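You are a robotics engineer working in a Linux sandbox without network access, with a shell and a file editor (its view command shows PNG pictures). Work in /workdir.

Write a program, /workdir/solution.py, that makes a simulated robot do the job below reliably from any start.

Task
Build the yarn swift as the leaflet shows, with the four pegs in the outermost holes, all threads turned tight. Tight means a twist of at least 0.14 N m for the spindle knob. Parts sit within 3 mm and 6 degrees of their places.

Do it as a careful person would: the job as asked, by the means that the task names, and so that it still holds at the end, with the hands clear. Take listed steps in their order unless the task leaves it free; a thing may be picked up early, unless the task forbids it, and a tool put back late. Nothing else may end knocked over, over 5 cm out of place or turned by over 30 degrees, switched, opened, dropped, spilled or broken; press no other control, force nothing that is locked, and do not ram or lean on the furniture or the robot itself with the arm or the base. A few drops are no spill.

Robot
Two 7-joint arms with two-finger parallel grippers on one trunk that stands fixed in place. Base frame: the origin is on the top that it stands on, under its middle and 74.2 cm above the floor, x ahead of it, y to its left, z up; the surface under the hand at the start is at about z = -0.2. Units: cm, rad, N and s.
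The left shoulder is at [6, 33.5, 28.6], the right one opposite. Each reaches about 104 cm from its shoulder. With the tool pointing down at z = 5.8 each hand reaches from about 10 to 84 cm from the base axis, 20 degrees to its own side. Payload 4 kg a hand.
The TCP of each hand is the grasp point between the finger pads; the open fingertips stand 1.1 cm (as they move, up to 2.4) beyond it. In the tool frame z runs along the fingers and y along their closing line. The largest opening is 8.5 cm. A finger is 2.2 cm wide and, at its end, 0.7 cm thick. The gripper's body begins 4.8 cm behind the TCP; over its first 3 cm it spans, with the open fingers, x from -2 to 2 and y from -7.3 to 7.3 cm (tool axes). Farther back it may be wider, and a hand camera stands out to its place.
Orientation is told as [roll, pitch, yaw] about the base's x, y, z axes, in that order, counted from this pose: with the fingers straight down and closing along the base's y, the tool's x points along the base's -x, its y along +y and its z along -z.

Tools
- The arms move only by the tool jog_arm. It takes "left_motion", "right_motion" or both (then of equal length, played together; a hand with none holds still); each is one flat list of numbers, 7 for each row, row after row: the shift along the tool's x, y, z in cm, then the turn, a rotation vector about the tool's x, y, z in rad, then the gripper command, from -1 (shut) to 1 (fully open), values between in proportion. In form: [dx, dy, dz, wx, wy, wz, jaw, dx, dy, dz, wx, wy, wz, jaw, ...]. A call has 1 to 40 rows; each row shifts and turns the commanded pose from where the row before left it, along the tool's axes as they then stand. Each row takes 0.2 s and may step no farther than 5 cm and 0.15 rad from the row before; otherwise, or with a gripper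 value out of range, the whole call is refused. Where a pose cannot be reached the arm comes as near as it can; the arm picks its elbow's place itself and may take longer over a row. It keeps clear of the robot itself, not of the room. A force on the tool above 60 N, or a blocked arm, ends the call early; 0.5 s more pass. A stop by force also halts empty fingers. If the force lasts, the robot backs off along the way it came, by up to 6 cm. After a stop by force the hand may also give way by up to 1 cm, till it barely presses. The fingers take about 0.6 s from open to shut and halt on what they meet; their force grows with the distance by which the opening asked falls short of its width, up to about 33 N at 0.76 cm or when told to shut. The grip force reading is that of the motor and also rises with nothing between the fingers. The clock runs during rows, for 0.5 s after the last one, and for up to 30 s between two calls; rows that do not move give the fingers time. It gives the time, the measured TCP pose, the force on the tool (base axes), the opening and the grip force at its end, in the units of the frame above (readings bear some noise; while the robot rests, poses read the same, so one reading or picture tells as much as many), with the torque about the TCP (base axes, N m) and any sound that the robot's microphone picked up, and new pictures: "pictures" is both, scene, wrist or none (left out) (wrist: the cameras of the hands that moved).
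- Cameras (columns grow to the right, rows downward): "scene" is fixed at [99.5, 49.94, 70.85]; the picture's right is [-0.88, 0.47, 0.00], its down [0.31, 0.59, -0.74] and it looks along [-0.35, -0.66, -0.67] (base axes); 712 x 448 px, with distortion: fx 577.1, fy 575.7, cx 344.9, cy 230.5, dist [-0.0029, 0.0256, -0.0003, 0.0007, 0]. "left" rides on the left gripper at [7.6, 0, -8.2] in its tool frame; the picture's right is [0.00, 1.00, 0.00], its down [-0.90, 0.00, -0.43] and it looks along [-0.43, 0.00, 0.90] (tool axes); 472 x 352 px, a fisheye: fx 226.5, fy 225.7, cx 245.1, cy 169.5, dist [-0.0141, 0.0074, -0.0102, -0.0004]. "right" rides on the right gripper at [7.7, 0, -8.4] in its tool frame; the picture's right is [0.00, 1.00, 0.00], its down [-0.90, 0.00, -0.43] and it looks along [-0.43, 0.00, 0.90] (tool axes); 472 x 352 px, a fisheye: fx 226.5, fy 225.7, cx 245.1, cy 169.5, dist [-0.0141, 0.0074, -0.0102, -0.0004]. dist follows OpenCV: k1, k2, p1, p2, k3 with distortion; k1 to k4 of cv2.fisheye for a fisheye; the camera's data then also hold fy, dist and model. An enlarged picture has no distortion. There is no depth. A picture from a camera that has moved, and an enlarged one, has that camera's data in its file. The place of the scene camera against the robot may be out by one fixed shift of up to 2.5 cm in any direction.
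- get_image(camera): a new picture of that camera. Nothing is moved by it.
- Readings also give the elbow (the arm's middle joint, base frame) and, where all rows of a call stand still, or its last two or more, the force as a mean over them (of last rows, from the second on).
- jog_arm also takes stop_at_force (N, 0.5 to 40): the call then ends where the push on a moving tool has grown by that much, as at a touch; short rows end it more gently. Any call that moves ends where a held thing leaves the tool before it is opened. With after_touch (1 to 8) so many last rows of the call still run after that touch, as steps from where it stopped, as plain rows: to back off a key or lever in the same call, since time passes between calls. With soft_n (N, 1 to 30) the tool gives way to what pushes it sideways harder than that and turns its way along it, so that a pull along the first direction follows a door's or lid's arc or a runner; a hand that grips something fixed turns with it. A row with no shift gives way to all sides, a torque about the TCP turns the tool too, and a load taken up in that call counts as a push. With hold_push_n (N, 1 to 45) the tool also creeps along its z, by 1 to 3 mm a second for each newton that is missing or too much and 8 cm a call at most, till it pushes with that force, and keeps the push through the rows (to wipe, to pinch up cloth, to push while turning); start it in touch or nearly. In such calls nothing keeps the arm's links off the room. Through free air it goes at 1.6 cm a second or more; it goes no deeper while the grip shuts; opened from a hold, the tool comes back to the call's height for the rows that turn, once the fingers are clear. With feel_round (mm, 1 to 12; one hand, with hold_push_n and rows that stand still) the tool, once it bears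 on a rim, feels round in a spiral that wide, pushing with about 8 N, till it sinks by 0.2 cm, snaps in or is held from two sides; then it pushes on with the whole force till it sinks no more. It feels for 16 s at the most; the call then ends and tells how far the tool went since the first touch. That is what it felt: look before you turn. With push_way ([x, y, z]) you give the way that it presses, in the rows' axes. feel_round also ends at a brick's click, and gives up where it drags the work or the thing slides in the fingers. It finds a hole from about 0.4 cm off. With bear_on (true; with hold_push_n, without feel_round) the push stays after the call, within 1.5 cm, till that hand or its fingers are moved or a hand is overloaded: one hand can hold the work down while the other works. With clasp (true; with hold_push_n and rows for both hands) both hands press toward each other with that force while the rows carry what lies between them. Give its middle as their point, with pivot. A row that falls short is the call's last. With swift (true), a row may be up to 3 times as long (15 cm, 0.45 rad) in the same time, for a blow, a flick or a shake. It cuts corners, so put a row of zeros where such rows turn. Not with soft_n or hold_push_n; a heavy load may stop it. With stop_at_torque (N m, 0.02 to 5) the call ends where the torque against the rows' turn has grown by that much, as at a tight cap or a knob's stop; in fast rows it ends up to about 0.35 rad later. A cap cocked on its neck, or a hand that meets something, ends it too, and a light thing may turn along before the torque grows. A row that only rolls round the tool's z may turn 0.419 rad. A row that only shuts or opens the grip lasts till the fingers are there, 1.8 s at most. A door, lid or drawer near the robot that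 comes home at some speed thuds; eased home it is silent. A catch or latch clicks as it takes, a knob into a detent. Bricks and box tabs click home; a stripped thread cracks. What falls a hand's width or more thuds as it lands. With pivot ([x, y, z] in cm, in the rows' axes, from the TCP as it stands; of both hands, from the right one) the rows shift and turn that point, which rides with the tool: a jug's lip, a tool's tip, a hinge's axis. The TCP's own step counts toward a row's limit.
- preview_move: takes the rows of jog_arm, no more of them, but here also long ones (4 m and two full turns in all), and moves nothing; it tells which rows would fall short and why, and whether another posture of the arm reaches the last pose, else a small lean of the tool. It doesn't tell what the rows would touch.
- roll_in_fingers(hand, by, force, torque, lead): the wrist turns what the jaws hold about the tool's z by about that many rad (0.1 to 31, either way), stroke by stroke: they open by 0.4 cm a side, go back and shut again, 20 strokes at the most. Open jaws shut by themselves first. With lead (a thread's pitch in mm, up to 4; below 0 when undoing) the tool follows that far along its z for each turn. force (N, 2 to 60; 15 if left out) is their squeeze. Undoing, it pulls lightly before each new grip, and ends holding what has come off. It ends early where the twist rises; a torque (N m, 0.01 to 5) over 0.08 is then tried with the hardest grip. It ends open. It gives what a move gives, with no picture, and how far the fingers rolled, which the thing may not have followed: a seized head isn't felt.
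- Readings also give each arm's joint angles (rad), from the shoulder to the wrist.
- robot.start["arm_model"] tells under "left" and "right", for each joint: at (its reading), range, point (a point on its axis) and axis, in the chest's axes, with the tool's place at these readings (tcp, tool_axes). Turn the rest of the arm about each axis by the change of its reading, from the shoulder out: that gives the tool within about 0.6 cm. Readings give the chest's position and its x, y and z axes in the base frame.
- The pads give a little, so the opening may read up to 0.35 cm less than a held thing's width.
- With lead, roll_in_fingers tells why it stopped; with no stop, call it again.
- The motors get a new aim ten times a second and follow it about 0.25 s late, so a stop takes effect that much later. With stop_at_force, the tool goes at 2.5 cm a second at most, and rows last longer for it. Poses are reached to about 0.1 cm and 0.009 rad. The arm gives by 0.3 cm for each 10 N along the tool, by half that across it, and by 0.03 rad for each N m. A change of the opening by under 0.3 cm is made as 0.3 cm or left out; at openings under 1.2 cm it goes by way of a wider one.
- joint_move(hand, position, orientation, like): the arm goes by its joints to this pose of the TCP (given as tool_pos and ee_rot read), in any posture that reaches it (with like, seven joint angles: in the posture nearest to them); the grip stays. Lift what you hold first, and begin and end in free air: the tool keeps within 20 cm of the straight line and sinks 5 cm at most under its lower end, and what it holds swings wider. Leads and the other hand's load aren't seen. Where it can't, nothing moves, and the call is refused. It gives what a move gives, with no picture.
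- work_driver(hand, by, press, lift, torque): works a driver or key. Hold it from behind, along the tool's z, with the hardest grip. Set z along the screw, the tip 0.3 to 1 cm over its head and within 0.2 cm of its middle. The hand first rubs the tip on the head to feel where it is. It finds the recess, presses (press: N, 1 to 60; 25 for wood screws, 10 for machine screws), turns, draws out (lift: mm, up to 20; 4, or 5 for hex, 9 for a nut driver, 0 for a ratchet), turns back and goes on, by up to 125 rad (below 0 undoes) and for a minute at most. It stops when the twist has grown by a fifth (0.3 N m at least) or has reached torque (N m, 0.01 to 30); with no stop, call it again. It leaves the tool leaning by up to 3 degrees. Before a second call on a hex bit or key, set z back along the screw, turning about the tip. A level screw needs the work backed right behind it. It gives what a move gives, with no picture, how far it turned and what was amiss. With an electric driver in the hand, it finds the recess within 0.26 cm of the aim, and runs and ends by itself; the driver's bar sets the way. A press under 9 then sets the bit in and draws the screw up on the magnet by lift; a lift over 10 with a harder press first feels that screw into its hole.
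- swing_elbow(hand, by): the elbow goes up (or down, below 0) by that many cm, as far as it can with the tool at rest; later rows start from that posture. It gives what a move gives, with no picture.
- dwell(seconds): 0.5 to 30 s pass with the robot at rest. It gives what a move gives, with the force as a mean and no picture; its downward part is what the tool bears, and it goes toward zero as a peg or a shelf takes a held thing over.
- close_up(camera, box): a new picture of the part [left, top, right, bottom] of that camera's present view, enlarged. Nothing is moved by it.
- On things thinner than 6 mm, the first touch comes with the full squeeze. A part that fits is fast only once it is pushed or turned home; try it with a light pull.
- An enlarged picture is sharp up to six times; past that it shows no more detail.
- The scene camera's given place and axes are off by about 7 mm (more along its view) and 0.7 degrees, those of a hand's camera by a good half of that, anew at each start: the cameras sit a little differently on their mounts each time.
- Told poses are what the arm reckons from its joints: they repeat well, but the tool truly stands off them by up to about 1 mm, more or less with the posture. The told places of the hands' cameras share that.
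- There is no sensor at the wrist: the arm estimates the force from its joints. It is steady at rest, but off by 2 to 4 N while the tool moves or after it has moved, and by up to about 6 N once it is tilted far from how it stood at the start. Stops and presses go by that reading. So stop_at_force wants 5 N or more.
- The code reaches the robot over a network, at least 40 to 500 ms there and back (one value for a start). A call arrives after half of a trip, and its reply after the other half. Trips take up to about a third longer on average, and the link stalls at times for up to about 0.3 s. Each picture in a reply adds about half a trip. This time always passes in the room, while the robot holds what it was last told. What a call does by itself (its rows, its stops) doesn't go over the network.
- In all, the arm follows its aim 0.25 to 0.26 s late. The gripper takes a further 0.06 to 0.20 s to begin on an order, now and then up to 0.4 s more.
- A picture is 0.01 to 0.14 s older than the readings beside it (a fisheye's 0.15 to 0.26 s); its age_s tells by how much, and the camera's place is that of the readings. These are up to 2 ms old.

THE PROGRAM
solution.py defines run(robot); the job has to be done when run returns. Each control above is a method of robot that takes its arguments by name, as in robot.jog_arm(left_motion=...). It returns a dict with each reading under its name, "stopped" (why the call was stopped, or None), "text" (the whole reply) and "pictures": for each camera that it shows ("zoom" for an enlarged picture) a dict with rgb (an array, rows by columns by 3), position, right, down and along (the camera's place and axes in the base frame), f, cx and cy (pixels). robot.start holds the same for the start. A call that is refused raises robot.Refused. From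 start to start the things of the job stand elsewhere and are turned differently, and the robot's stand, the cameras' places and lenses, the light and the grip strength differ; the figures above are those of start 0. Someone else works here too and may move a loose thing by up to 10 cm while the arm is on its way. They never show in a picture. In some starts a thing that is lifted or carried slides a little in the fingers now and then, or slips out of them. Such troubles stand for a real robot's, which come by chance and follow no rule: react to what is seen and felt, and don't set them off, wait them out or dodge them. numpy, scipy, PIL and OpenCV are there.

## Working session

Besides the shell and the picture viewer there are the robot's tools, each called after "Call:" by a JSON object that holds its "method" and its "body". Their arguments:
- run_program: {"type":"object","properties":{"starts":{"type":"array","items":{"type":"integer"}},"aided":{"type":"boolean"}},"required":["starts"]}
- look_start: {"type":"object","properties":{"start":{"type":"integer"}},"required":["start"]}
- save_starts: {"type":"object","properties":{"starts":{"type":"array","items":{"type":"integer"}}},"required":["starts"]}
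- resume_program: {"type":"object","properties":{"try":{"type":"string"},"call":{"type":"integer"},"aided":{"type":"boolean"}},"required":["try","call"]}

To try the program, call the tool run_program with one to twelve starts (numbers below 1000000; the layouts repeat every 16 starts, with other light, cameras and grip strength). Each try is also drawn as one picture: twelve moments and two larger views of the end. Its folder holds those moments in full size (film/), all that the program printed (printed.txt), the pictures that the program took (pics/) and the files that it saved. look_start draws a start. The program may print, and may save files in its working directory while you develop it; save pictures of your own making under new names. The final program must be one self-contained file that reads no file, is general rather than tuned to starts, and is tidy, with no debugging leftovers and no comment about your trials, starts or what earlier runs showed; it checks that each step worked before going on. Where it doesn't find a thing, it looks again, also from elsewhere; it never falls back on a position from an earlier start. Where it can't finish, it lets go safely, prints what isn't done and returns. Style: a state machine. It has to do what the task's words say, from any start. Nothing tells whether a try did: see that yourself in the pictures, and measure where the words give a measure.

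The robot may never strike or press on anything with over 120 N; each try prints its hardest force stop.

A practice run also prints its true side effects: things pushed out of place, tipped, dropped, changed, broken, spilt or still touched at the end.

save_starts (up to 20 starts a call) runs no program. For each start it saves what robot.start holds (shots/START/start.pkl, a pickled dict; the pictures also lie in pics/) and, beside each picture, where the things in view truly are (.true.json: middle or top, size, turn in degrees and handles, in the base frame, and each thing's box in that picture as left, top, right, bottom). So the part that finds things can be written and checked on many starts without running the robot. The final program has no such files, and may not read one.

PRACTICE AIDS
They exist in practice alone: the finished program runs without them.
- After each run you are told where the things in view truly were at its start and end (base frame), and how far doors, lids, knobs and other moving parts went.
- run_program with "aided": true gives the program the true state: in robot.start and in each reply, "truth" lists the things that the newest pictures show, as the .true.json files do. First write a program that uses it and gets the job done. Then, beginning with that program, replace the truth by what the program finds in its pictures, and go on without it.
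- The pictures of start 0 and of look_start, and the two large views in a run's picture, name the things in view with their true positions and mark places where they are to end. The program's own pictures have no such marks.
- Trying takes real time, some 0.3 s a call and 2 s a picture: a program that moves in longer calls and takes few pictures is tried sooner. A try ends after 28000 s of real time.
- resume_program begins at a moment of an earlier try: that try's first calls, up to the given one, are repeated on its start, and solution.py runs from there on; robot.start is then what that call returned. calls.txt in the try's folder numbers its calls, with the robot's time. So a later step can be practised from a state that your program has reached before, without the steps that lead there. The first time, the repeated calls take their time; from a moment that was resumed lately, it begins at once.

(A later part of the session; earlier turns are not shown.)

```bash
cd /workdir && cat src/a_head.py src/b_shapes.py src/e_arm.py
```

```text
"""Build the yarn swift of the leaflet.

Order: cross foot, spacer bush, dark arm, pale arm, collar, knob, four pegs.

The hand cameras are calibrated on the board's felt. Parts are found in views from
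above and measured by fitting their edges, both where they lie and in the fingers.
Lengths are in cm, angles in rad; a pose is a 4 x 4 matrix in the base frame.
"""
from collections import Counter
from dataclasses import dataclass
from functools import cached_property, lru_cache
from itertools import combinations, product

import cv2
import numpy as np
from numpy.linalg import inv as inverse
from scipy import fft
from scipy.optimize import least_squares
from scipy.spatial.transform import Rotation


class Setback(Exception):
    """A step did not work out."""


def note(*words): print(*words, file=open('notes.txt', 'a'))  # dev
# ---------------------------------------------------------------- geometry

X, Y, Z = np.eye(3)


def pose(place=(0, 0, 0), turn=(0, 0, 0)):
    """A pose from a place and a rotation vector or matrix."""
    out = np.eye(4)
    out[:3, :3] = turn if np.ndim(turn) == 2 else cv2.Rodrigues(np.array(turn, float))[0]
    out[:3, 3] = place
    return out


def apply(frame, points):
    return points @ frame[:3, :3].T + frame[:3, 3]


def shifted(frame, by):
    return pose(by) @ frame


def turn_about(point, turn):
    return pose(point, turn) @ pose(-point)


def rotvec(frame):
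    return Rotation.from_matrix(frame[:3, :3]).as_rotvec()


def norm(v):
    return np.sqrt(np.einsum("...i,...i", v, v))


def unit(v):
    return v / (norm(v)[..., None] + 1e-12)


def compass(angle):
    return np.stack([np.cos(angle), np.sin(angle), np.zeros_like(angle)], -1)


def bearing(v):
    return np.arctan2(v[1], v[0])


def wrap(angle, period=2 * np.pi):
    return (angle + period / 2) % period - period / 2


def swing(a, b):
    """The shortest rotation vector that takes direction a to direction b."""
    axis = np.cross(a, b)
    return unit(axis) * np.arctan2(norm(axis), a @ b)


def tilt(frame):
    return np.arccos(np.clip(frame[2, 2], -1, 1))


def at_height(place, z):
    return np.array([place[0], place[1], z], float)


def tool_pose(place, heading, lean=0.0):
    """The camera side faces `heading`; the fingers lean that way from straight down."""
    ahead = compass(heading)
    x = np.cos(lean) * ahead + np.sin(lean) * Z
    z = np.sin(lean) * ahead - np.cos(lean) * Z
    return pose(place, np.column_stack([x, np.cross(z, x), z]))


# ---------------------------------------------------------------- shapes

BOX_GRID = np.array(list(product(np.linspace(-1, 1, 5), repeat=3)))


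def line(a, b, spacing=0.3):
    """An edge as rows of point and direction."""
    a, b = np.array([a, b], float)
    count = int(norm(b - a) / spacing) + 1
    points = a + np.outer((np.arange(count) + 0.5) / count, b - a)
    return np.c_[points, np.tile(unit(b - a), (count, 1))]


def ring(centre, radius, count=36):
    angles = np.arange(count) * 2 * np.pi / count
    return np.c_[centre + radius * compass(angles), compass(angles + np.pi / 2)]


def rectangle(left, right, half_width, z, spacing=0.3):
    corners = [(left, -half_width, z), (right, -half_width, z),
               (right, half_width, z), (left, half_width, z)]
    return np.vstack([line(corners[i - 1], corners[i], spacing) for i in range(4)])


def box_distance(points, middle, half):
    out = np.abs(points - middle) - half
    inside = np.maximum(np.maximum(out[..., 0], out[..., 1]), out[..., 2])
    return norm(np.maximum(out, 0)) + np.minimum(inside, 0)


def box_skin(middle, half, spacing=1.0):
    """Points all over the faces of a box."""
    points = np.array(list(product(*[np.linspace(-1, 1, int(2 * h / spacing) + 2) for h in half])))
    return middle + half * points[np.abs(points).max(1) == 1]


class Turned:
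    """A solid of revolution about z. Its profile is a closed loop of (radius, height)."""

    def __init__(self, scale, *profile):
        self.profile = scale * np.array(profile, float)
        self.radius, self.top = self.profile.max(0)
        self.bottom = self.profile[:, 1].min()
        self.middle = Z * (self.top + self.bottom) / 2
        self.half = np.array([self.radius, self.radius, (self.top - self.bottom) / 2])
        slopes = np.array([bearing(b - a) for a, b in self.walls()])
        sharp = wrap(slopes - np.roll(slopes, 1)) > 0.4
        self.rings = np.vstack([ring(z * Z, r) for r, z in self.profile[sharp] if r > 0])
        self.skin = np.vstack([ring(z * Z, r, 8)[:, :3] for a, b in self.walls()
                               for r, z in np.linspace(a, b, int(norm(b - a)) + 2)])

    def walls(self):
        return zip(self.profile, np.roll(self.profile, -1, axis=0))

    def edges(self, eye):
        found = [self.rings]
        for (r0, z0), (r1, z1) in self.walls():
            if z1 - z0 < 0.25:
                continue
            cosine = (r0 + (r1 - r0) * (eye[2] - z0) / (z1 - z0)) / (norm(eye[:2]) + 1e-9)
            if abs(cosine) < 0.95:
                for out in compass(bearing(eye) + np.arccos(cosine) * np.array([-1, 1])):
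                    found.append(line(r0 * out + z0 * Z, r1 * out + z1 * Z, 0.12))
        return np.vstack(found)

    def distance(self, points):
        at = np.c_[norm(points[:, :2]) + 1e-6, points[:, 2]]
        nearest, inside = np.full(len(at), np.inf), np.zeros(len(at), bool)
        for a, b in self.walls():
            if a[0] > 0 or b[0] > 0:
                share = np.clip((at - a) @ (b - a) / norm(b - a) ** 2, 0, 1)
                nearest = np.minimum(nearest, norm(at - a - np.outer(share, b - a)))
            if a[1] != b[1]:
                crossing = a[0] + (at[:, 1] - a[1]) * (b[0] - a[0]) / (b[1] - a[1])
                inside ^= ((a[1] > at[:, 1]) != (b[1] > at[:, 1])) & (at[:, 0] < crossing)
        return np.where(inside, -nearest, nearest)


class Bar:
    """A bar along x, with holes (place, radius) and a half-lap notch above (1) or below (-1)."""

    def __init__(self, scale, length, notch, holes):
        self.half = scale * np.array([length / 2, 1.8, 1.0])
        self.middle, self.bottom, self.top = scale * Z, 0.0, 2.0 * scale
        self.notch, self.holes = notch, scale * np.reshape(holes, (-1, 2))
        self.lap, self.mouth = 1.84 * scale, 2.04 * scale
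        self.skin = box_skin(self.middle, self.half)
        self.skin = self.skin[self.distance(self.skin) < 0.01]
        end, side, mid = self.half
        cut_face, whole_face = mid + notch * mid, mid - notch * mid
        found = [rectangle(-end, end, side, whole_face), rectangle(-self.lap, self.lap, side, mid),
                 rectangle(-end, -self.mouth, side, cut_face), rectangle(self.mouth, end, side, cut_face)]
        for place, radius in self.holes:
            for z in (whole_face, cut_face if place else mid):
                found.append(ring(place * X + z * Z, radius))
        self.lines = np.vstack(found)

    def edges(self, eye):
        return self.lines

    def distance(self, points):
        lap = box_distance(points, self.middle * (1 + self.notch), (self.lap, 9, self.half[2]))
        out = np.maximum(box_distance(points, self.middle, self.half), -lap)
        for place, radius in self.holes:
            out = np.maximum(out, radius - np.hypot(points[:, 0] - place, points[:, 1]))
        return out


class Block:
    """A plain box whose top face has an outline, and a rim inside that if given."""

    def __init__(self, scale, length, width, bottom, top, rim=0.0):
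        self.bottom, self.top = scale * bottom, scale * top
        self.middle = Z * (self.top + self.bottom) / 2
        self.half = scale * np.array([length, width, top - bottom]) / 2
        self.skin = self.middle + self.half * BOX_GRID
        x, y, _ = self.half
        self.lines = np.vstack([rectangle(inset - x, x - inset, y - inset, self.top, x / 60 + 0.2)
                                for inset in {0.0, rim * scale}])

    def edges(self, eye):
        return self.lines

    def distance(self, points):
        return box_distance(points, self.middle, self.half)


class Group:
    """Bodies that move as one."""

    def __init__(self, *bodies):
        self.bodies = bodies
        self.skin = np.vstack([body.skin for body in bodies])
        self.half = np.ptp(self.skin, axis=0) / 2
        self.middle = self.skin.min(0) + self.half

    def edges(self, eye):
        return np.vstack([body.edges(eye) for body in self.bodies])

    def distance(self, points):
        return np.min([body.distance(points) for body in self.bodies], axis=0)


def kit(scale):
    """The shapes of the kit. A part's origin is the middle of the face that it sits on."""
    bore = [(0, 0.45)]
    holes = bore + [(side * place, 0.5) for side in (-1, 1) for place in (12, 15, 18)]

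    def sleeve(radius, height):
        return Turned(scale, (0.55, 0), (radius, 0), (radius, height - 0.04), (radius - 0.04, height),
                      (0.55, height), (0.45, height - 0.1), (0.45, 0.1))

    rack = Body(Block(scale, 3.6, 27, 0, 2), pose(37.25 * scale * X))
    spindle = Turned(scale, (0, 1), (0.4, 1), (0.4, 9.1), (0.295, 9.2), (0, 9.2))
    return {
        "board": Group(Body(Block(scale, 82, 33, -1, 0, rim=0.4), pose()), rack),
        "base": Group(Body(Bar(scale, 26, 1, []), pose()), Body(spindle, pose())),
        "spindle": spindle,
        "cross foot": Bar(scale, 26, -1, bore),
        "dark arm": Bar(scale, 40, 1, holes),
        "pale arm": Bar(scale, 40, -1, holes),
        "bush": sleeve(1.59, 2.8),
        "collar": sleeve(1.49, 1.0),
        "knob": Turned(scale, (0.45, 0), (1.66, 0), (1.645, 2.2), (0, 2.2), (0, 1.6), (0.45, 1.6)),
        "peg": Turned(scale, (0, -1.6), (0.37, -1.6), (0.47, -1.5), (0.47, 0), (1.1, 0), (1.1, 0.4),
                      (0.7, 1.25), (0.7, 8.0), (1.1, 8.5), (0.95, 9.08), (0.5, 9.6), (0, 9.6)),
    }


@dataclass(eq=False)
class Body:
    """A shape at a pose. `support` is the share of its edges that pictures bore out."""
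    shape: object
    pose: np.ndarray
    support: float = 0.0
    growth: float = 1.0

    @property
    def place(self):
        return self.pose[:3, 3]

    @property
    def middle(self):
        return apply(self.pose, self.shape.middle)

    @property
    def skin(self):
        return apply(self.pose, self.shape.skin)

    def solids(self):
        if not isinstance(self.shape, Group):
            return [self]
        return [solid for body in self.shape.bodies for solid in body.at(self.pose @ body.pose).solids()]

    def at(self, frame):
        return Body(self.shape, frame)

    def turned(self, turn):
        return self.at(turn_about(self.middle, turn) @ self.pose)

    def edges(self, eye):
        local = self.shape.edges(apply(inverse(self.pose), eye))
        return np.c_[apply(self.pose, local[:, :3]), local[:, 3:] @ self.pose[:3, :3].T]

    def distance(self, points):
        local = apply(inverse(self.pose), points)
        out = box_distance(local, self.shape.middle, self.shape.half)
        near = out < 1.0
        if near.any():
            out[near] = self.shape.distance(local[near])
        return out


def distance_to(bodies, points, limit=3.0):
    """How far the points are from the nearest of the bodies, up to a limit."""
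    out = np.full(points.shape[:-1], limit)
    low, high = points.reshape(-1, 3).min(0) - limit, points.reshape(-1, 3).max(0) + limit
    for body in bodies:
        half = np.abs(body.pose[:3, :3]) @ body.shape.half
        if np.all(body.middle + half > low) and np.all(body.middle - half < high):
            out = np.minimum(out, body.distance(points))
    return out


def fingertip(gap):
    """How far the fingertips stand beyond the TCP."""
    return np.sqrt(5.715 ** 2 - (gap / 2 - 0.55) ** 2) - 3.255


def hand_boxes(gap):
    """The hand as boxes (middle, half size) in the tool frame: fingers, palm, cameras, wrist."""
    tip, side = fingertip(gap), gap / 2
    spans = [((-1.1, 1.1), (side, side + 0.75), (tip - 0.7, tip)),
             ((-1.1, 1.1), (side, side + 1.4), (tip - 3.8, tip - 0.7)),
             ((-1.8, 1.8), (side, side + 3.3), (tip - 5.0, tip - 3.8)),
             ((-1.9, 1.9), (side * 0.6, side * 0.6 + 4.7), (-4.8, tip - 5.0))]
    spans = [(x, both, z) for x, y, z in spans for both in (y, (-y[1], -y[0]))]
    spans += [((-2.0, 2.0), (-7.0, 7.0), (-9.0, -4.8)),
              ((4.0, 9.9), (-1.4, 1.4), (-11.5, -8.2)),
              ((-5.6, -3.0), (-1.9, 1.9), (-12.0, -8.1)),
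              ((3.0, 8.1), (-4.8, 4.8), (-16.5, -14.1)),
              ((-3.8, 3.8), (-3.8, 3.8), (-34.0, -9.8))]
    return [(np.mean(s, 1), np.ptp(s, axis=1) / 2) for s in np.array(spans)]


def finger_bodies(gap):
    return [Body(Block(1, 2 * x, 2 * y, -z, z), pose(middle)) for middle, (x, y, z) in hand_boxes(gap)[:8]]


@lru_cache(maxsize=None)
def hand_skin(gap):
    """Points all over the fingers, and all over the rest of the hand."""
    boxes = hand_boxes(gap)
    return (np.vstack([box_skin(*box, 1.2) for box in boxes[:4]]),
            np.vstack([box_skin(*box, 2.0) for box in boxes[4:]]))


# ---------------------------------------------------------------- arms

WIDE_OPEN = 8.5
WRIST = 31.0
REACH = 72.3


def split(tool):
    """A tool's attitude as the heading of its camera side and a swing from straight down."""
    lean = swing(-Z, tool[:3, 2])
    return bearing(pose(turn=-lean)[:3, :3] @ tool[:3, 0]), lean


def blend(a, b, share):
    step = inverse(a) @ b
    return a @ pose(share * step[:3, 3], share * rotvec(step))


class Arm:
    """One arm with its gripper and camera.

    `aim` is the commanded pose, `tool` the read one, `load` the held part in the tool's frame.
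    """

    def __init__(self, robot, side):
        self.robot, self.side = robot, side
        self.sign = 1 if side == "left" else -1
        start = robot.start
        first_joint, second_joint = start["arm_model"][side]["point"][:2]
        self.shoulder = at_height(first_joint, second_joint[2]) + start["chest position"]
        self.opening, self.fix, self.load = WIDE_OPEN, np.eye(4), None
        self.read(start)
        self.aim = self.tool
        self.first_view = self.view_of(start["pictures"][side])
        self.mount = inverse(self.tool) @ self.first_view.told

    def read(self, reply):
        reading = lambda name: np.array(reply[f"{self.side}_{name}"])
        turn = Rotation.from_euler("xyz", reading("ee_rot")).as_matrix() @ np.diag([-1, 1, -1])
        self.tool = pose(reading("tool_pos"), turn)
        self.gap, self.force = float(reading("finger_gap")), reading("force")
        self.moment, self.joints = reading("moment"), reading("joint angles")
        self.roll = -self.sign * self.joints[6]
        return reply

    def twist(self, tool):
        """About the last joint's angle; it is zero with the camera away from the shoulder."""
        wrist = apply(tool, -WRIST * Z) - self.shoulder
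        return wrap(split(tool)[0] - bearing(wrist))

    def strain(self, tool, leeway=0.0):
        """How awkward a pose is, with leeway to either side and above; infinite where it is out of reach."""
        wrist = apply(tool, -WRIST * Z) - self.shoulder
        stretch = norm(wrist + np.copysign(leeway, wrist @ tool[:3, 1]) * tool[:3, 1] + 2 * leeway * Z)
        twist, across = abs(self.twist(tool)), -self.sign * tool[1, 3]
        if not 30 < stretch < REACH or twist > 2.4 or across > 32:
            return np.inf
        slope = np.arcsin(wrist[2] / stretch) - np.arccos((stretch ** 2 - 785) / (62.9 * stretch))
        forearm = np.cos(slope) * compass(bearing(wrist)) + np.sin(slope) * Z
        bend = np.arccos(forearm @ tool[:3, 2])
        if bend > 1.95:
            return np.inf
        return 0.1 * twist ** 2 + max(stretch - 66, 0) ** 2 / 30 + 3 * max(0.4 - bend, 0) + max(across - 15, 0) / 20

    def route(self, start, goals, step=4.5):
        """Poses a row apart that lead through the goals, without winding the wrist over its stop."""
        poses, twist = [start], self.twist(start)
        if start is self.aim:
            twist = self.roll + wrap(twist - self.roll)
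        for goal in goals:
            origin = poses[-1]
            (heading, lean), (last_heading, last_lean) = split(origin), split(goal)
            turn = self.twist(goal) - twist
            twist += turn
            turn += wrap(last_heading - heading - turn)
            shift = goal[:3, 3] - origin[:3, 3]
            rows = int(max(norm(shift) / step, np.hypot(turn, norm(last_lean - lean)) / 0.14)) + 1
            while True:
                leg = [pose(origin[:3, 3] + k * shift, lean + k * (last_lean - lean))
                       @ tool_pose((0, 0, 0), heading + k * turn) for k in np.linspace(0, 1, rows + 1)]
                if max(norm(rotvec(inverse(a) @ b)) for a, b in zip(leg, leg[1:])) < 0.149:
                    break
                rows += 1
            poses += leg[1:]
        return poses[1:]

    def move(self, *goals, step=4.5, opening=None, rest=0, **options):
        """Go through the goals. Returns why the robot stopped early, or None."""
        poses = self.route(self.aim, goals, step)
        poses += [poses[-1] if poses else self.aim] * rest
        return self.follow(poses or [self.aim], opening, **options)

    def go(self, *goals, **options):
        """A move that has to arrive."""
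        stopped = self.move(*goals, rest=1, **options)
        if stopped:
            raise Setback(stopped)

    def follow(self, poses, opening=None, **options):
        if opening is not None:
            self.opening = np.clip(opening, 0, WIDE_OPEN)
        for first in range(0, len(poses), 40):
            path = [self.aim] + poses[first:first + 40]
            steps = [inverse(a) @ b for a, b in zip(path, path[1:])]
            rows = [[*s[:3, 3], *rotvec(s), 2 * self.opening / WIDE_OPEN - 1] for s in steps]
            motion = {f"{self.side}_motion": np.round(rows, 6).ravel().tolist()}
            stopped = self.read(self.robot.jog_arm(**motion, **options))["stopped"]
            if stopped:
                self.aim = self.tool
                return stopped
            short = norm((path[-1] - self.tool)[:3, 3])
            self.aim = blend(path[-1], self.tool, 0.3 if short < 0.5 else 1.0)
            if short > 1.5:
                return "the arm fell short"
        return None

    def screw(self, axis, by, pace, push, **options):
        """Turn clockwise about an upright axis by `pace` a row, bearing down with a push (N)."""
        angles = np.r_[0, 0, np.arange(0, by, pace)]
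        self.move(*[turn_about(axis, -angle * Z) @ self.aim for angle in angles], rest=1, hold_push_n=push, **options)

    def steady_torque(self):
        self.read(self.robot.dwell(seconds=1.0))
        self.aim = self.tool
        return self.moment[2]

    def untangle(self):
        """Bring a shoulder that has turned over back to its usual posture, high in free air."""
        if self.joints[1] > 0.05 and abs(self.joints[2]) < 1.3:
            return
        self.go(shifted(self.aim, max(0, 33 - self.aim[2, 3]) * Z))
        self.read(self.robot.joint_move(hand=self.side, position=[50, 30 * self.sign, 33], orientation=[0, 0, np.pi],
                                        like=[0, 0.4, 0, 1.4, 0, 1.3, 0]))
        self.aim = self.tool

    def hull(self):
        """Points all over the hand, opened wide if it is empty, and all over its load as it may sag."""
        points = list(hand_skin(round(self.gap)))
        if not self.load:
            return np.vstack([*points, *hand_skin(WIDE_OPEN)])
        skin, up = self.load.skin, self.tool[2, :3]
        return np.vstack([*points, skin, skin - np.outer(0.5 + 0.2 * norm(np.cross(skin, up)), up)])

    def view_of(self, picture):
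        return View(picture, self.fix, self.tool, self.gap, self.load)

    def look(self):
        return self.view_of(self.robot.get_image(camera=self.side)["pictures"][self.side])

    def close_up(self, points, margin):
        """An enlarged picture that takes in the points and a margin (cm) round them."""
        eye = self.tool @ self.mount @ self.fix
        points = np.reshape(points, (-1, 3))
        pixels, _ = self.first_view.project(apply(self.first_view.pose @ inverse(eye), points))
        size = np.array(self.first_view.rgb.shape[1::-1])
        rim = margin * self.first_view.focal[0] / norm(points - eye[:3, 3]).min()
        half = np.clip(np.ptp(pixels, axis=0).max() / 2 + rim, 40, 140)
        middle = np.clip((pixels.min(0) + pixels.max(0)) / 2, half, size - half)
        box = np.r_[middle - half, middle + half].astype(int).tolist()
        return self.view_of(self.robot.close_up(camera=self.side, box=box)["pictures"]["zoom"])

    def viewpoint(self, point, distance, twist, lean):
        """A tool pose from which the camera looks at the point, drawn in until it is in reach."""
        tool = tool_pose(point, bearing(point - self.shoulder) + twist, lean)
        tool = shifted(tool, point - apply(tool @ self.mount, distance * Z))
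        for _ in range(40):
            wrist = apply(tool, -WRIST * Z) - self.shoulder
            if norm(wrist) < REACH - 3:
                break
            tool = shifted(tool, -compass(bearing(wrist)))
        return tool

    def rest_pose(self):
        return tool_pose(self.shoulder + (40, 17 * self.sign, 7), -0.6 * self.sign)
```

```bash
cd /workdir && cat src/c_view.py src/d1_calib.py src/d2_fit.py src/d3_find.py
```

```text
# ---------------------------------------------------------------- pictures

class View:
    """A hand camera's picture. `fix` corrects the told pose of the camera."""

    def __init__(self, picture, fix, tool, gap, load=None):
        self.picture, self.rgb = picture, picture["rgb"].astype(np.float32)
        axes = np.column_stack([picture[k] for k in ("right", "down", "along")])
        self.told = pose(picture["position"], Rotation.from_matrix(axes).as_matrix())
        self.pose = self.told @ fix
        self.focal = np.array([picture["f"], picture.get("fy", picture["f"])])
        self.centre = np.array([picture["cx"], picture["cy"]]) - 0.5
        self.fisheye = picture["dist"] if picture.get("model") == "fisheye" else None
        self.tool, self.gap, self.load = tool, gap, load

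    def project(self, points):
        """Pixels of points, and which of them lie within the picture."""
        local = apply(inverse(self.pose), np.asarray(points, float))
        off_axis = norm(local[..., :2]) + 1e-9
        angle = np.arctan2(off_axis, local[..., 2])
        if self.fisheye is None:
            radius = np.tan(np.minimum(angle, 1.4))
        else:
            a = np.minimum(angle, 1.3)
            radius = a * (1 + a * a * np.polyval(self.fisheye[::-1], a * a))
        pixels = self.centre + self.focal * local[..., :2] * (radius / off_axis)[..., None]
        size = np.array(self.rgb.shape[1::-1])
        return pixels, (angle < 1.02) & np.all((pixels > 2) & (pixels < size - 3), axis=-1)

    def sample(self, pixels, image=None):
        return cv2.remap(self.rgb if image is None else image, pixels.astype(np.float32), None,
                         cv2.INTER_LINEAR, borderMode=cv2.BORDER_REPLICATE)

    @cached_property
    def open_area(self):
        """1 where the picture shows something other than the hand and its load."""
        mask = np.ones(self.rgb.shape[:2], np.uint8)
        hand = [middle + half * BOX_GRID for middle, half in hand_boxes(self.gap)[:9]]
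        for points in hand + ([self.load.skin] if self.load else []):
            pixels, _ = self.project(apply(self.tool, points))
            cv2.fillConvexPoly(mask, cv2.convexHull(pixels.round().astype(np.int32)), 0)
        return mask

    @cached_property
    def slopes(self):
        """The colours' gradients along columns and rows, in units of what grain and texture give."""
        smooth = blur(np.sqrt(self.rgb + 12), 1.3 if self.fisheye is None else 0.6)
        slopes = [cv2.Scharr(smooth, -1, *order) for order in ((1, 0), (0, 1))]
        size = np.hypot(norm(slopes[0]), norm(slopes[1]))
        grain = 2 * np.percentile(size[20:200, 100:-100], 35) + 0.5
        return [slope * self.open_area[..., None] / np.float32(grain) for slope in slopes]

    def shows(self, points):
        """Pixels of points, and which are neither outside the picture nor behind the hand."""
        pixels, inside = self.project(points)
        index = np.where(inside[..., None], pixels, 0).astype(int)
        return pixels, inside & (self.open_area[index[..., 1], index[..., 0]] > 0)

    def merit(self, points):
        """Greater where the points are seen from near and from straight above."""
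        sight = self.pose[:3, 3] - points
        return 30 * np.maximum(sight[..., 2], 0) ** 3 / norm(sight) ** 4

    def in_hand(self):
        """The same picture in the frame of the tool that took it, with the hand not masked out."""
        view = View(self.picture, np.eye(4), np.eye(4), self.gap)
        view.pose, view.open_area = inverse(self.tool) @ self.pose, np.ones_like(self.open_area)
        return view

    def from_above(self, points):
        """The picture redrawn on a grid of points, and where that is valid."""
        pixels, valid = self.shows(points)
        return self.sample(pixels), valid


def grid(frame, half_x, half_y, step):
    """Points on the x-y plane of a frame: rows along y, columns along x."""
    x, y = np.meshgrid(np.arange(-half_x, half_x, step), np.arange(-half_y, half_y, step))
    return apply(frame, np.dstack([x, y, np.zeros_like(x)]))


def blur(image, sigma):
    return cv2.GaussianBlur(np.asarray(image, np.float32), (0, 0), sigma)


def vertex(before, here, after):
    """Where a parabola through three samples peaks, counted from the middle one."""
    return np.clip(0.5 * (after - before) / np.maximum(2 * here - before - after, 1e-9), -1, 1)


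# ---------------------------------------------------------------- camera calibration

def felt_texture(view, points, on_board):
    """The fine pattern of the felt on a grid of points; zero where there is no felt in sight."""
    image, valid = view.from_above(points)
    valid &= on_board & (unit(view.pose[:3, 3] - points)[..., 2] > 0.62)
    if valid.sum() < 100:
        return np.zeros(valid.shape, np.float32)
    levels = np.log(image + 10)
    blue, shade = blur(levels[..., 2] - levels[..., 0], 1), levels.mean(-1)
    felt = valid & (blue > np.percentile(blue[valid], 65) - 0.2)
    felt &= np.abs(blur(shade, 1) - blur(shade, 4)) < 0.09
    felt = cv2.erode(felt.astype(np.float32), np.ones((5, 5)))
    fine, coarse = (blur(shade * felt, s) / (blur(felt, s) + 1e-6) for s in (1, 4))
    return (fine - coarse) * felt


def felt_matches(views, board, reach, step=0.125, half=15):
    """Spots of felt seen in two views: the views' numbers and the two lines of sight."""
    points = grid(board.pose, board.shape.half[0] + 2, board.shape.half[1] + 2, step)
    on_board = board.distance(points - 0.45 * Z) < -0.35
    textures = [felt_texture(view, points, on_board) for view in views]
    reach, matches = int(reach / step), []
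    spots = [range(half + reach, n - half - reach, half) for n in on_board.shape]
    for (i, j), row, col in product(combinations(range(len(views)), 2), *spots):
        patch, window = (textures[k][row - n:row + n, col - n:col + n]
                         for k, n in ((i, half), (j, half + reach)))
        if np.mean(patch != 0) < 0.7 or np.mean(window != 0) < 0.5:
            continue
        score = cv2.matchTemplate(window, patch, cv2.TM_CCORR_NORMED)
        _, best, _, (u, v) = cv2.minMaxLoc(score)
        if best > 0.55 and 0 < min(u, v) and max(u, v) < 2 * reach:
            shift = np.array([u + vertex(*score[v, u - 1:u + 2]), v + vertex(*score[v - 1:v + 2, u])])
            spot = points[row, col]
            twin = spot + board.pose[:3, :2] @ (shift - reach) * step
            matches.append(((i, j), (apply(inverse(views[i].pose), spot), apply(inverse(views[j].pose), twin))))
    return [np.array(column) for column in zip(*matches)]


def calibrate(views, board):
    """Correct one camera's place so that its views agree on the felt. Returns it and the felt's height."""
    told = np.array([view.told for view in views])
    height, found = board.place[2], np.zeros(6)
    for reach in (1.75, 0.5):
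        matches = felt_matches(views, board.at(shifted(board.pose, (height - board.place[2]) * Z)), reach)
        if not matches or len(matches[0]) < 25:
            raise Setback("too little of the felt is in sight")
        pairs, rays = matches

        def misfit(values):
            cameras = (told @ pose(values[:3], values[3:6]))[pairs]
            eyes, ways = cameras[..., :3, 3], np.einsum("nkij,nkj->nki", cameras[..., :3, :3], rays)
            hits = eyes + ways * ((values[6] - eyes[..., 2]) / ways[..., 2])[..., None]
            return np.r_[(hits[:, 0] - hits[:, 1])[:, :2].ravel(), 0.05 * values[:3], 2 * values[3:6]]

        values = np.r_[found, height]
        for loss, scale in (("soft_l1", 0.1), ("cauchy", 0.07)):
            values = least_squares(misfit, values, loss=loss, f_scale=scale).x
        found, height = values[:6], values[6]
        for view in views:
            view.pose = view.told @ pose(found[:3], found[3:])
    note("calib", len(pairs), values[:3], values[3:6] * 1000, height, np.median(np.abs(misfit(values))))  # dev
    return pose(found[:3], found[3:]), height


# ---------------------------------------------------------------- measuring by edges

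SIGHT_STEPS = 0.04 + 14 * np.linspace(0, 1, 40) ** 2


def edges_in_sight(body, view, others, most=320):
    """Points and directions of the body's edges that nothing hides from a view."""
    eye = view.pose[:3, 3]
    points, along = np.hsplit(body.edges(eye), 2)
    keep = np.flatnonzero(view.shows(points)[1] & (norm(np.cross(unit(eye - points), along)) > 0.3))
    keep = keep[::len(keep) // (2 * most) + 1]
    if len(keep):
        sight = points[keep, None] + unit(eye - points[keep])[:, None] * SIGHT_STEPS[:, None]
        keep = keep[(body.distance(sight).min(1) > -0.008) & (distance_to(others, sight, 0.1)[:, 4:].min(1) > 0)]
    return points[keep], along[keep]


def edge_evidence(body, view, others, reach):
    """For each edge point: the way across it, its scale, and offsets (cm) and strengths of edges nearby."""
    points, along = edges_in_sight(body, view, others)
    if len(points) < 8:
        return None
    across = unit(np.cross(along, points - view.pose[:3, 3]))
    pixels, ahead, aside = (view.project(points + 0.01 * way)[0] for way in (0, along, across))
    tangent = unit(ahead - pixels)
    normal = tangent[:, ::-1] * (1, -1)
    per_cm = np.sum((aside - pixels) * normal, axis=1) / 0.01
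    count = int(reach * np.median(np.abs(per_cm))) + 4
    steps = np.arange(-count, count + 1)
    probes = pixels[:, None] + steps[:, None] * normal[:, None]
    slope = np.stack([view.sample(probes, image) for image in view.slopes], -1)
    sharp, skew = (norm(np.einsum("nmcd,nd->nmc", slope, way)) for way in (normal, tangent))
    before, here, after = sharp[:, :-2], sharp[:, 1:-1], sharp[:, 2:]
    strength = here ** 2 / (here ** 2 + 1 + 6 * skew[:, 1:-1] ** 2) * (here >= before) * (here > after)
    strength *= 0.7 + 0.3 * here / (here + 4)
    offsets = (steps[1:-1] + vertex(before, here, after)) / per_cm[:, None]
    best = np.argsort(np.abs(offsets) / (20 * reach) - strength, axis=1)[:, :5]
    return (points, across, np.abs(per_cm),
            np.take_along_axis(offsets, best, 1), np.take_along_axis(strength, best, 1))


def fit(body, views, shift, turn, others=(), about=None, growth=0.0):
    """Move a body until its edges lie on those in the views.

    `shift`, `turn` and `growth` tell how far off it may be, along the axes of the frame `about`.
    """
    about = pose(body.middle, body.pose[:3, :3]) if about is None else about
    spread = np.r_[np.broadcast_to(shift, 3), np.broadcast_to(turn, 3), growth] + 1e-6
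    relative, values = inverse(about) @ body.pose, np.zeros(7)
    reach = np.clip(2 * max(spread[:3].max(), 2 * spread[3:6].max()), 0.3, 4)
    trials = np.random.default_rng(0).normal(size=(40, 7)) * np.linspace(0, 1.1, 40)[:, None] ** 0.4
    result, last = Body(body.shape, body.pose), False
    while True:
        seen = [e for e in (edge_evidence(result, view, others, reach) for view in views) if e]
        if not seen:
            return Body(body.shape, body.pose)
        points, across, per_cm, offsets, strength = (np.concatenate(column) for column in zip(*seen))
        frame = result.pose @ inverse(relative)
        points, across = apply(inverse(frame), points), across @ frame[:3, :3]
        lever = np.c_[across, np.cross(points, across), np.sum(points * across, axis=1)] * spread
        outer = (lever[:, :, None] * lever[:, None]).reshape(-1, 49)
        steps = trials * np.minimum(1, 0.5 * reach / (np.abs(lever).max(0) + 1e-9))
        steps = steps[:1 if last else None]
        for width in np.geomspace(reach / 4, reach / 9, 10):
            variance = width ** 2 + (0.6 / per_cm) ** 2
            miss = offsets.T[:, None].copy() - steps @ lever.T
            match = strength.T[:, None] * np.exp(-0.5 * np.minimum(miss ** 2 / variance, 60))
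            weight = 0.25 * match / ((match.sum(0) + 0.2) * variance)
            stiffness = (weight.sum(0) @ outer).reshape(-1, 7, 7) + np.eye(7)
            pull = np.sum(weight * miss, axis=0) @ lever - (values + steps)
            steps = steps + np.linalg.solve(stiffness, pull[..., None])[..., 0]
        facing = across ** 2 + 0.001
        support = np.cbrt(np.prod(match.max(0) @ facing / facing.sum(0), axis=1))
        globals()['_D'] = (match.max(0) @ facing / facing.sum(0))[0]  # dev
        best = np.argmax(support - 0.002 * norm(values + steps) ** 2)
        values, change = values + steps[best], steps[best] * spread
        result = Body(body.shape, frame @ pose(change[:3], change[3:6]) @ relative,
                      support[best] * min(1, len(points) / 30), 1 + change[6])
        if last or growth:
            return result
        reach, last = max(reach / 2.5, 0.15), reach < 0.4


# ---------------------------------------------------------------- finding things

def edge_field(views, points):
    """Edges that the views show on a level grid, as complex numbers at twice their angle."""
    field, total = 0, 1e-3
    for view in views:
        image, valid = view.from_above(points)
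        smooth = blur(np.sqrt(image + 12), 0.7)
        slope = cv2.Sobel(smooth, -1, 1, 0) + 1j * cv2.Sobel(smooth, -1, 0, 1)
        doubled = -np.sum(slope ** 2, axis=-1)
        weight = cv2.erode(valid.astype(np.uint8), np.ones((5, 5))) * view.merit(points)
        field, total = field + weight * doubled / (np.abs(doubled) + 12), total + weight
    return field / total


def outline(body):
    """A body's edges as seen from straight above."""
    edges = body.edges(body.middle + (0.1, 0, 300))
    edges = edges[::len(edges) // 500 + 1]
    return edges[body.distance(edges[:, None, :3] + np.outer((0.5, 0.9, 1.5), Z)).min(1) > 0.02]


def match_outlines(bodies, views, ground, count):
    """Shift bodies (one shape, variously turned) over a grid, to where their outlines suit the views best."""
    outlines, pace = [outline(body) for body in bodies], (ground[0, 1] - ground[0, 0])[:2]
    size = [fft.next_fast_len(n + int(norm(bodies[0].shape.half) / norm(pace))) for n in ground.shape[:2]]
    soften = np.exp(-20 * np.add.outer(fft.fftfreq(size[0]) ** 2, fft.fftfreq(size[1]) ** 2))
    field = edge_field(views, ground + np.median(outlines[0][:, 2]) * Z)
    spectrum = (fft.fft2(field, size) * soften).astype(np.complex64)
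    marks = [(np.round(e[:, 1::-1] / norm(pace)).astype(int), (e[:, 3] + 1j * e[:, 4]) ** 2) for e in outlines]
    best, which = np.zeros(field.shape, np.float32), np.zeros(field.shape, int)
    for number, (cells, ways) in enumerate(marks):
        template = np.zeros(size, np.complex64)
        np.add.at(template, tuple(cells.T), ways / len(ways))
        score = fft.ifft2(spectrum * fft.fft2(template).conj()).real[:best.shape[0], :best.shape[1]]
        which[score > best] = number
        best = np.maximum(best, score)
    peaks = np.argwhere((best == cv2.dilate(best, np.ones((9, 9)))) & (best > 0.3 * best.max()))
    field, matches = fft.ifft2(spectrum), []
    for peak in map(tuple, peaks):
        # Stripes match an outline along one direction only, so the weaker direction counts too.
        cells, ways = marks[which[peak]]
        seen = field[tuple(((cells + peak) % size).T)]
        weight = np.abs(ways) - (ways * np.exp(-1j * np.angle(seen.sum()))).real + 1e-6
        score = (best[peak] + np.average((seen * ways.conj()).real, weights=weight)) / 2
        matches.append((which[peak], pose(ground[peak], bearing(pace) * Z) @ bodies[which[peak]].pose, score))
    return sorted(matches, key=lambda match: -match[2])[:count]


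def size_board(frame, scale, views, doubts, height_doubt):
    """Fit the board's pose and size, trusting the last result more each round."""
    for doubt in doubts:
        board = fit(Body(kit(scale)["board"], frame), views, (doubt, doubt, height_doubt),
                    (0, 0, doubt / 40), about=frame, growth=doubt / 40)
        frame, scale = board.pose, scale * board.growth
    return Body(kit(scale)["board"], frame, board.support), scale


def find_board(views, height, height_doubt):
    """The board and the kit's scale."""
    scales, yaws = (0.9, 0.925, 0.95, 0.975, 1.0, 1.025), np.arange(0, np.pi, 0.025)
    bodies = [Body(shape, pose(turn=yaw * Z)) for shape in (kit(s)["board"] for s in scales) for yaw in yaws]
    matches, found = match_outlines(bodies, views, grid(pose((52, 0, height)), 55, 70, 0.5), 4), []
    for (number, frame, score), flip, slide in product(matches, (0, np.pi), (0, 3)):
        if score > 0.75 * matches[0][2]:
            board, scale = size_board(frame @ pose(turn=flip * Z) @ pose(slide * X), scales[number // len(yaws)],
                                      views, (1.0, 0.6, 0.3 + height_doubt, 0.3), height_doubt)
            found.append((score * board.support, board, scale))
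    note([(round(float(a), 2), round(float(b.support), 2)) for a, b, _ in found])  # dev
    return max(found, key=lambda entry: entry[0])[1:]


def best_views(body, views, count=4):
    """The views that show a body best."""
    points = apply(body.pose, body.shape.middle + body.shape.half * BOX_GRID[::4])
    return sorted(views, key=lambda view: -np.mean(view.merit(points) * view.shows(points)[1]))[:count]


def resting(shape, turn):
    """A body, so turned, that rests on z = 0 with its middle over the origin."""
    frame = pose(turn=turn)
    return Body(shape, shifted(frame, -at_height(apply(frame, shape.middle), apply(frame, shape.skin)[:, 2].min())))


def overlaps(body, others):
    core = apply(body.pose, 0.6 * body.shape.skin + 0.4 * body.shape.middle)
    return np.mean(distance_to(others, core) < 0) > 0.1


# Bounds of brightness and of the log ratios of red to green and of green to blue.
RED_WOOD = (80, 0.17, 0.05), (215, 0.8, 0.8)
DARK_WOOD = (25, 0.04, 0.0), (160, 0.45, 0.35)
COLOURS = {
    "base": RED_WOOD, "cross foot": RED_WOOD, "dark arm": DARK_WOOD, "bush": DARK_WOOD,
    "pale arm": ((175, -0.03, 0.05), (270, 0.2, 0.5)),
    "collar": ((160, -0.08, -0.08), (270, 0.1, 0.12)),
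    "knob": ((70, -0.05, -0.05), (270, 0.4, 1.2)),
    "peg": ((45, 0.25, 0.15), (180, 0.8, 0.9)),
}


def colour_match(kind, body, views):
    """From 0.4 to 1, by how well what lies within the body's outline has the colour of its kind."""
    points, matches = apply(body.pose, 0.7 * body.shape.skin + 0.3 * body.shape.middle), []
    for view in views:
        pixels, shown = view.shows(points)
        if shown.any():
            red, green, blue = np.median(view.sample(pixels[None])[0, shown], axis=0) + 8
            colour = np.array([(red + green + blue) / 3, np.log(red / green), np.log(green / blue)])
            matches.append(np.exp(-norm((colour - np.clip(colour, *COLOURS[kind])) / (35, 0.08, 0.08)) ** 2))
    return 0.4 + 0.6 * np.mean(matches or 0)


def measure(kind, body, views, others, doubts):
    """Fit a part, trusting the last result more each round. Its support also counts the colour."""
    half = body.shape.half
    turn = np.array([0.6, 0.6, 0 if isinstance(body.shape, Turned) else 0.8]) / np.sqrt(half @ half - half ** 2)
    for doubt in doubts:
        body = fit(body, views, doubt, doubt * turn, others)
    body.support *= colour_match(kind, body, views)
    return body


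def rolls_of(kind):
    """The turns about its x at which a part may come to rest."""
    return {"base": (0,), "peg": (np.pi / 2, 0), "bush": (0, 0.5, np.pi / 2), "collar": (0, 0.45),
            "knob": (0, 0.5, np.pi / 2, np.pi)}.get(kind, (0, 0.33))


def sightings(kind, shape, views, ground, others, count=4):
    """Where a part may lie on a grid of points, the likeliest first."""
    found, long = [], shape.half.max()
    for roll in rolls_of(kind):
        level = abs(np.sin(roll)) < 0.1
        yaws = [0] if level and isinstance(shape, Turned) else np.arange(0, (2 - level) * np.pi, 0.45 / long)
        rolled = resting(shape, roll * X)
        bodies = [rolled.at(pose(turn=yaw * Z) @ rolled.pose) for yaw in yaws]
        guesses = [Body(shape, frame, score) for _, frame, score in match_outlines(bodies, views, ground, 15 * count)]
        guesses = [guess for guess in guesses if not overlaps(guess, others)]
        guesses.sort(key=lambda guess: -guess.support * colour_match(kind, guess, best_views(guess, views, 2)))
        # A lying part has much the same outline when turned by right angles.
        twins = [guess.turned(k * np.pi / 2 * Z) for guess in guesses[:2 * (roll == np.pi / 2)] for k in (1, 2, 3)]
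        found += [measure(kind, guess, best_views(guess, views), others, (0.6, 0.3)) for guess in guesses[:count] + twins]
    return sorted((body for body in found if not overlaps(body, others)), key=lambda body: -body.support)
```

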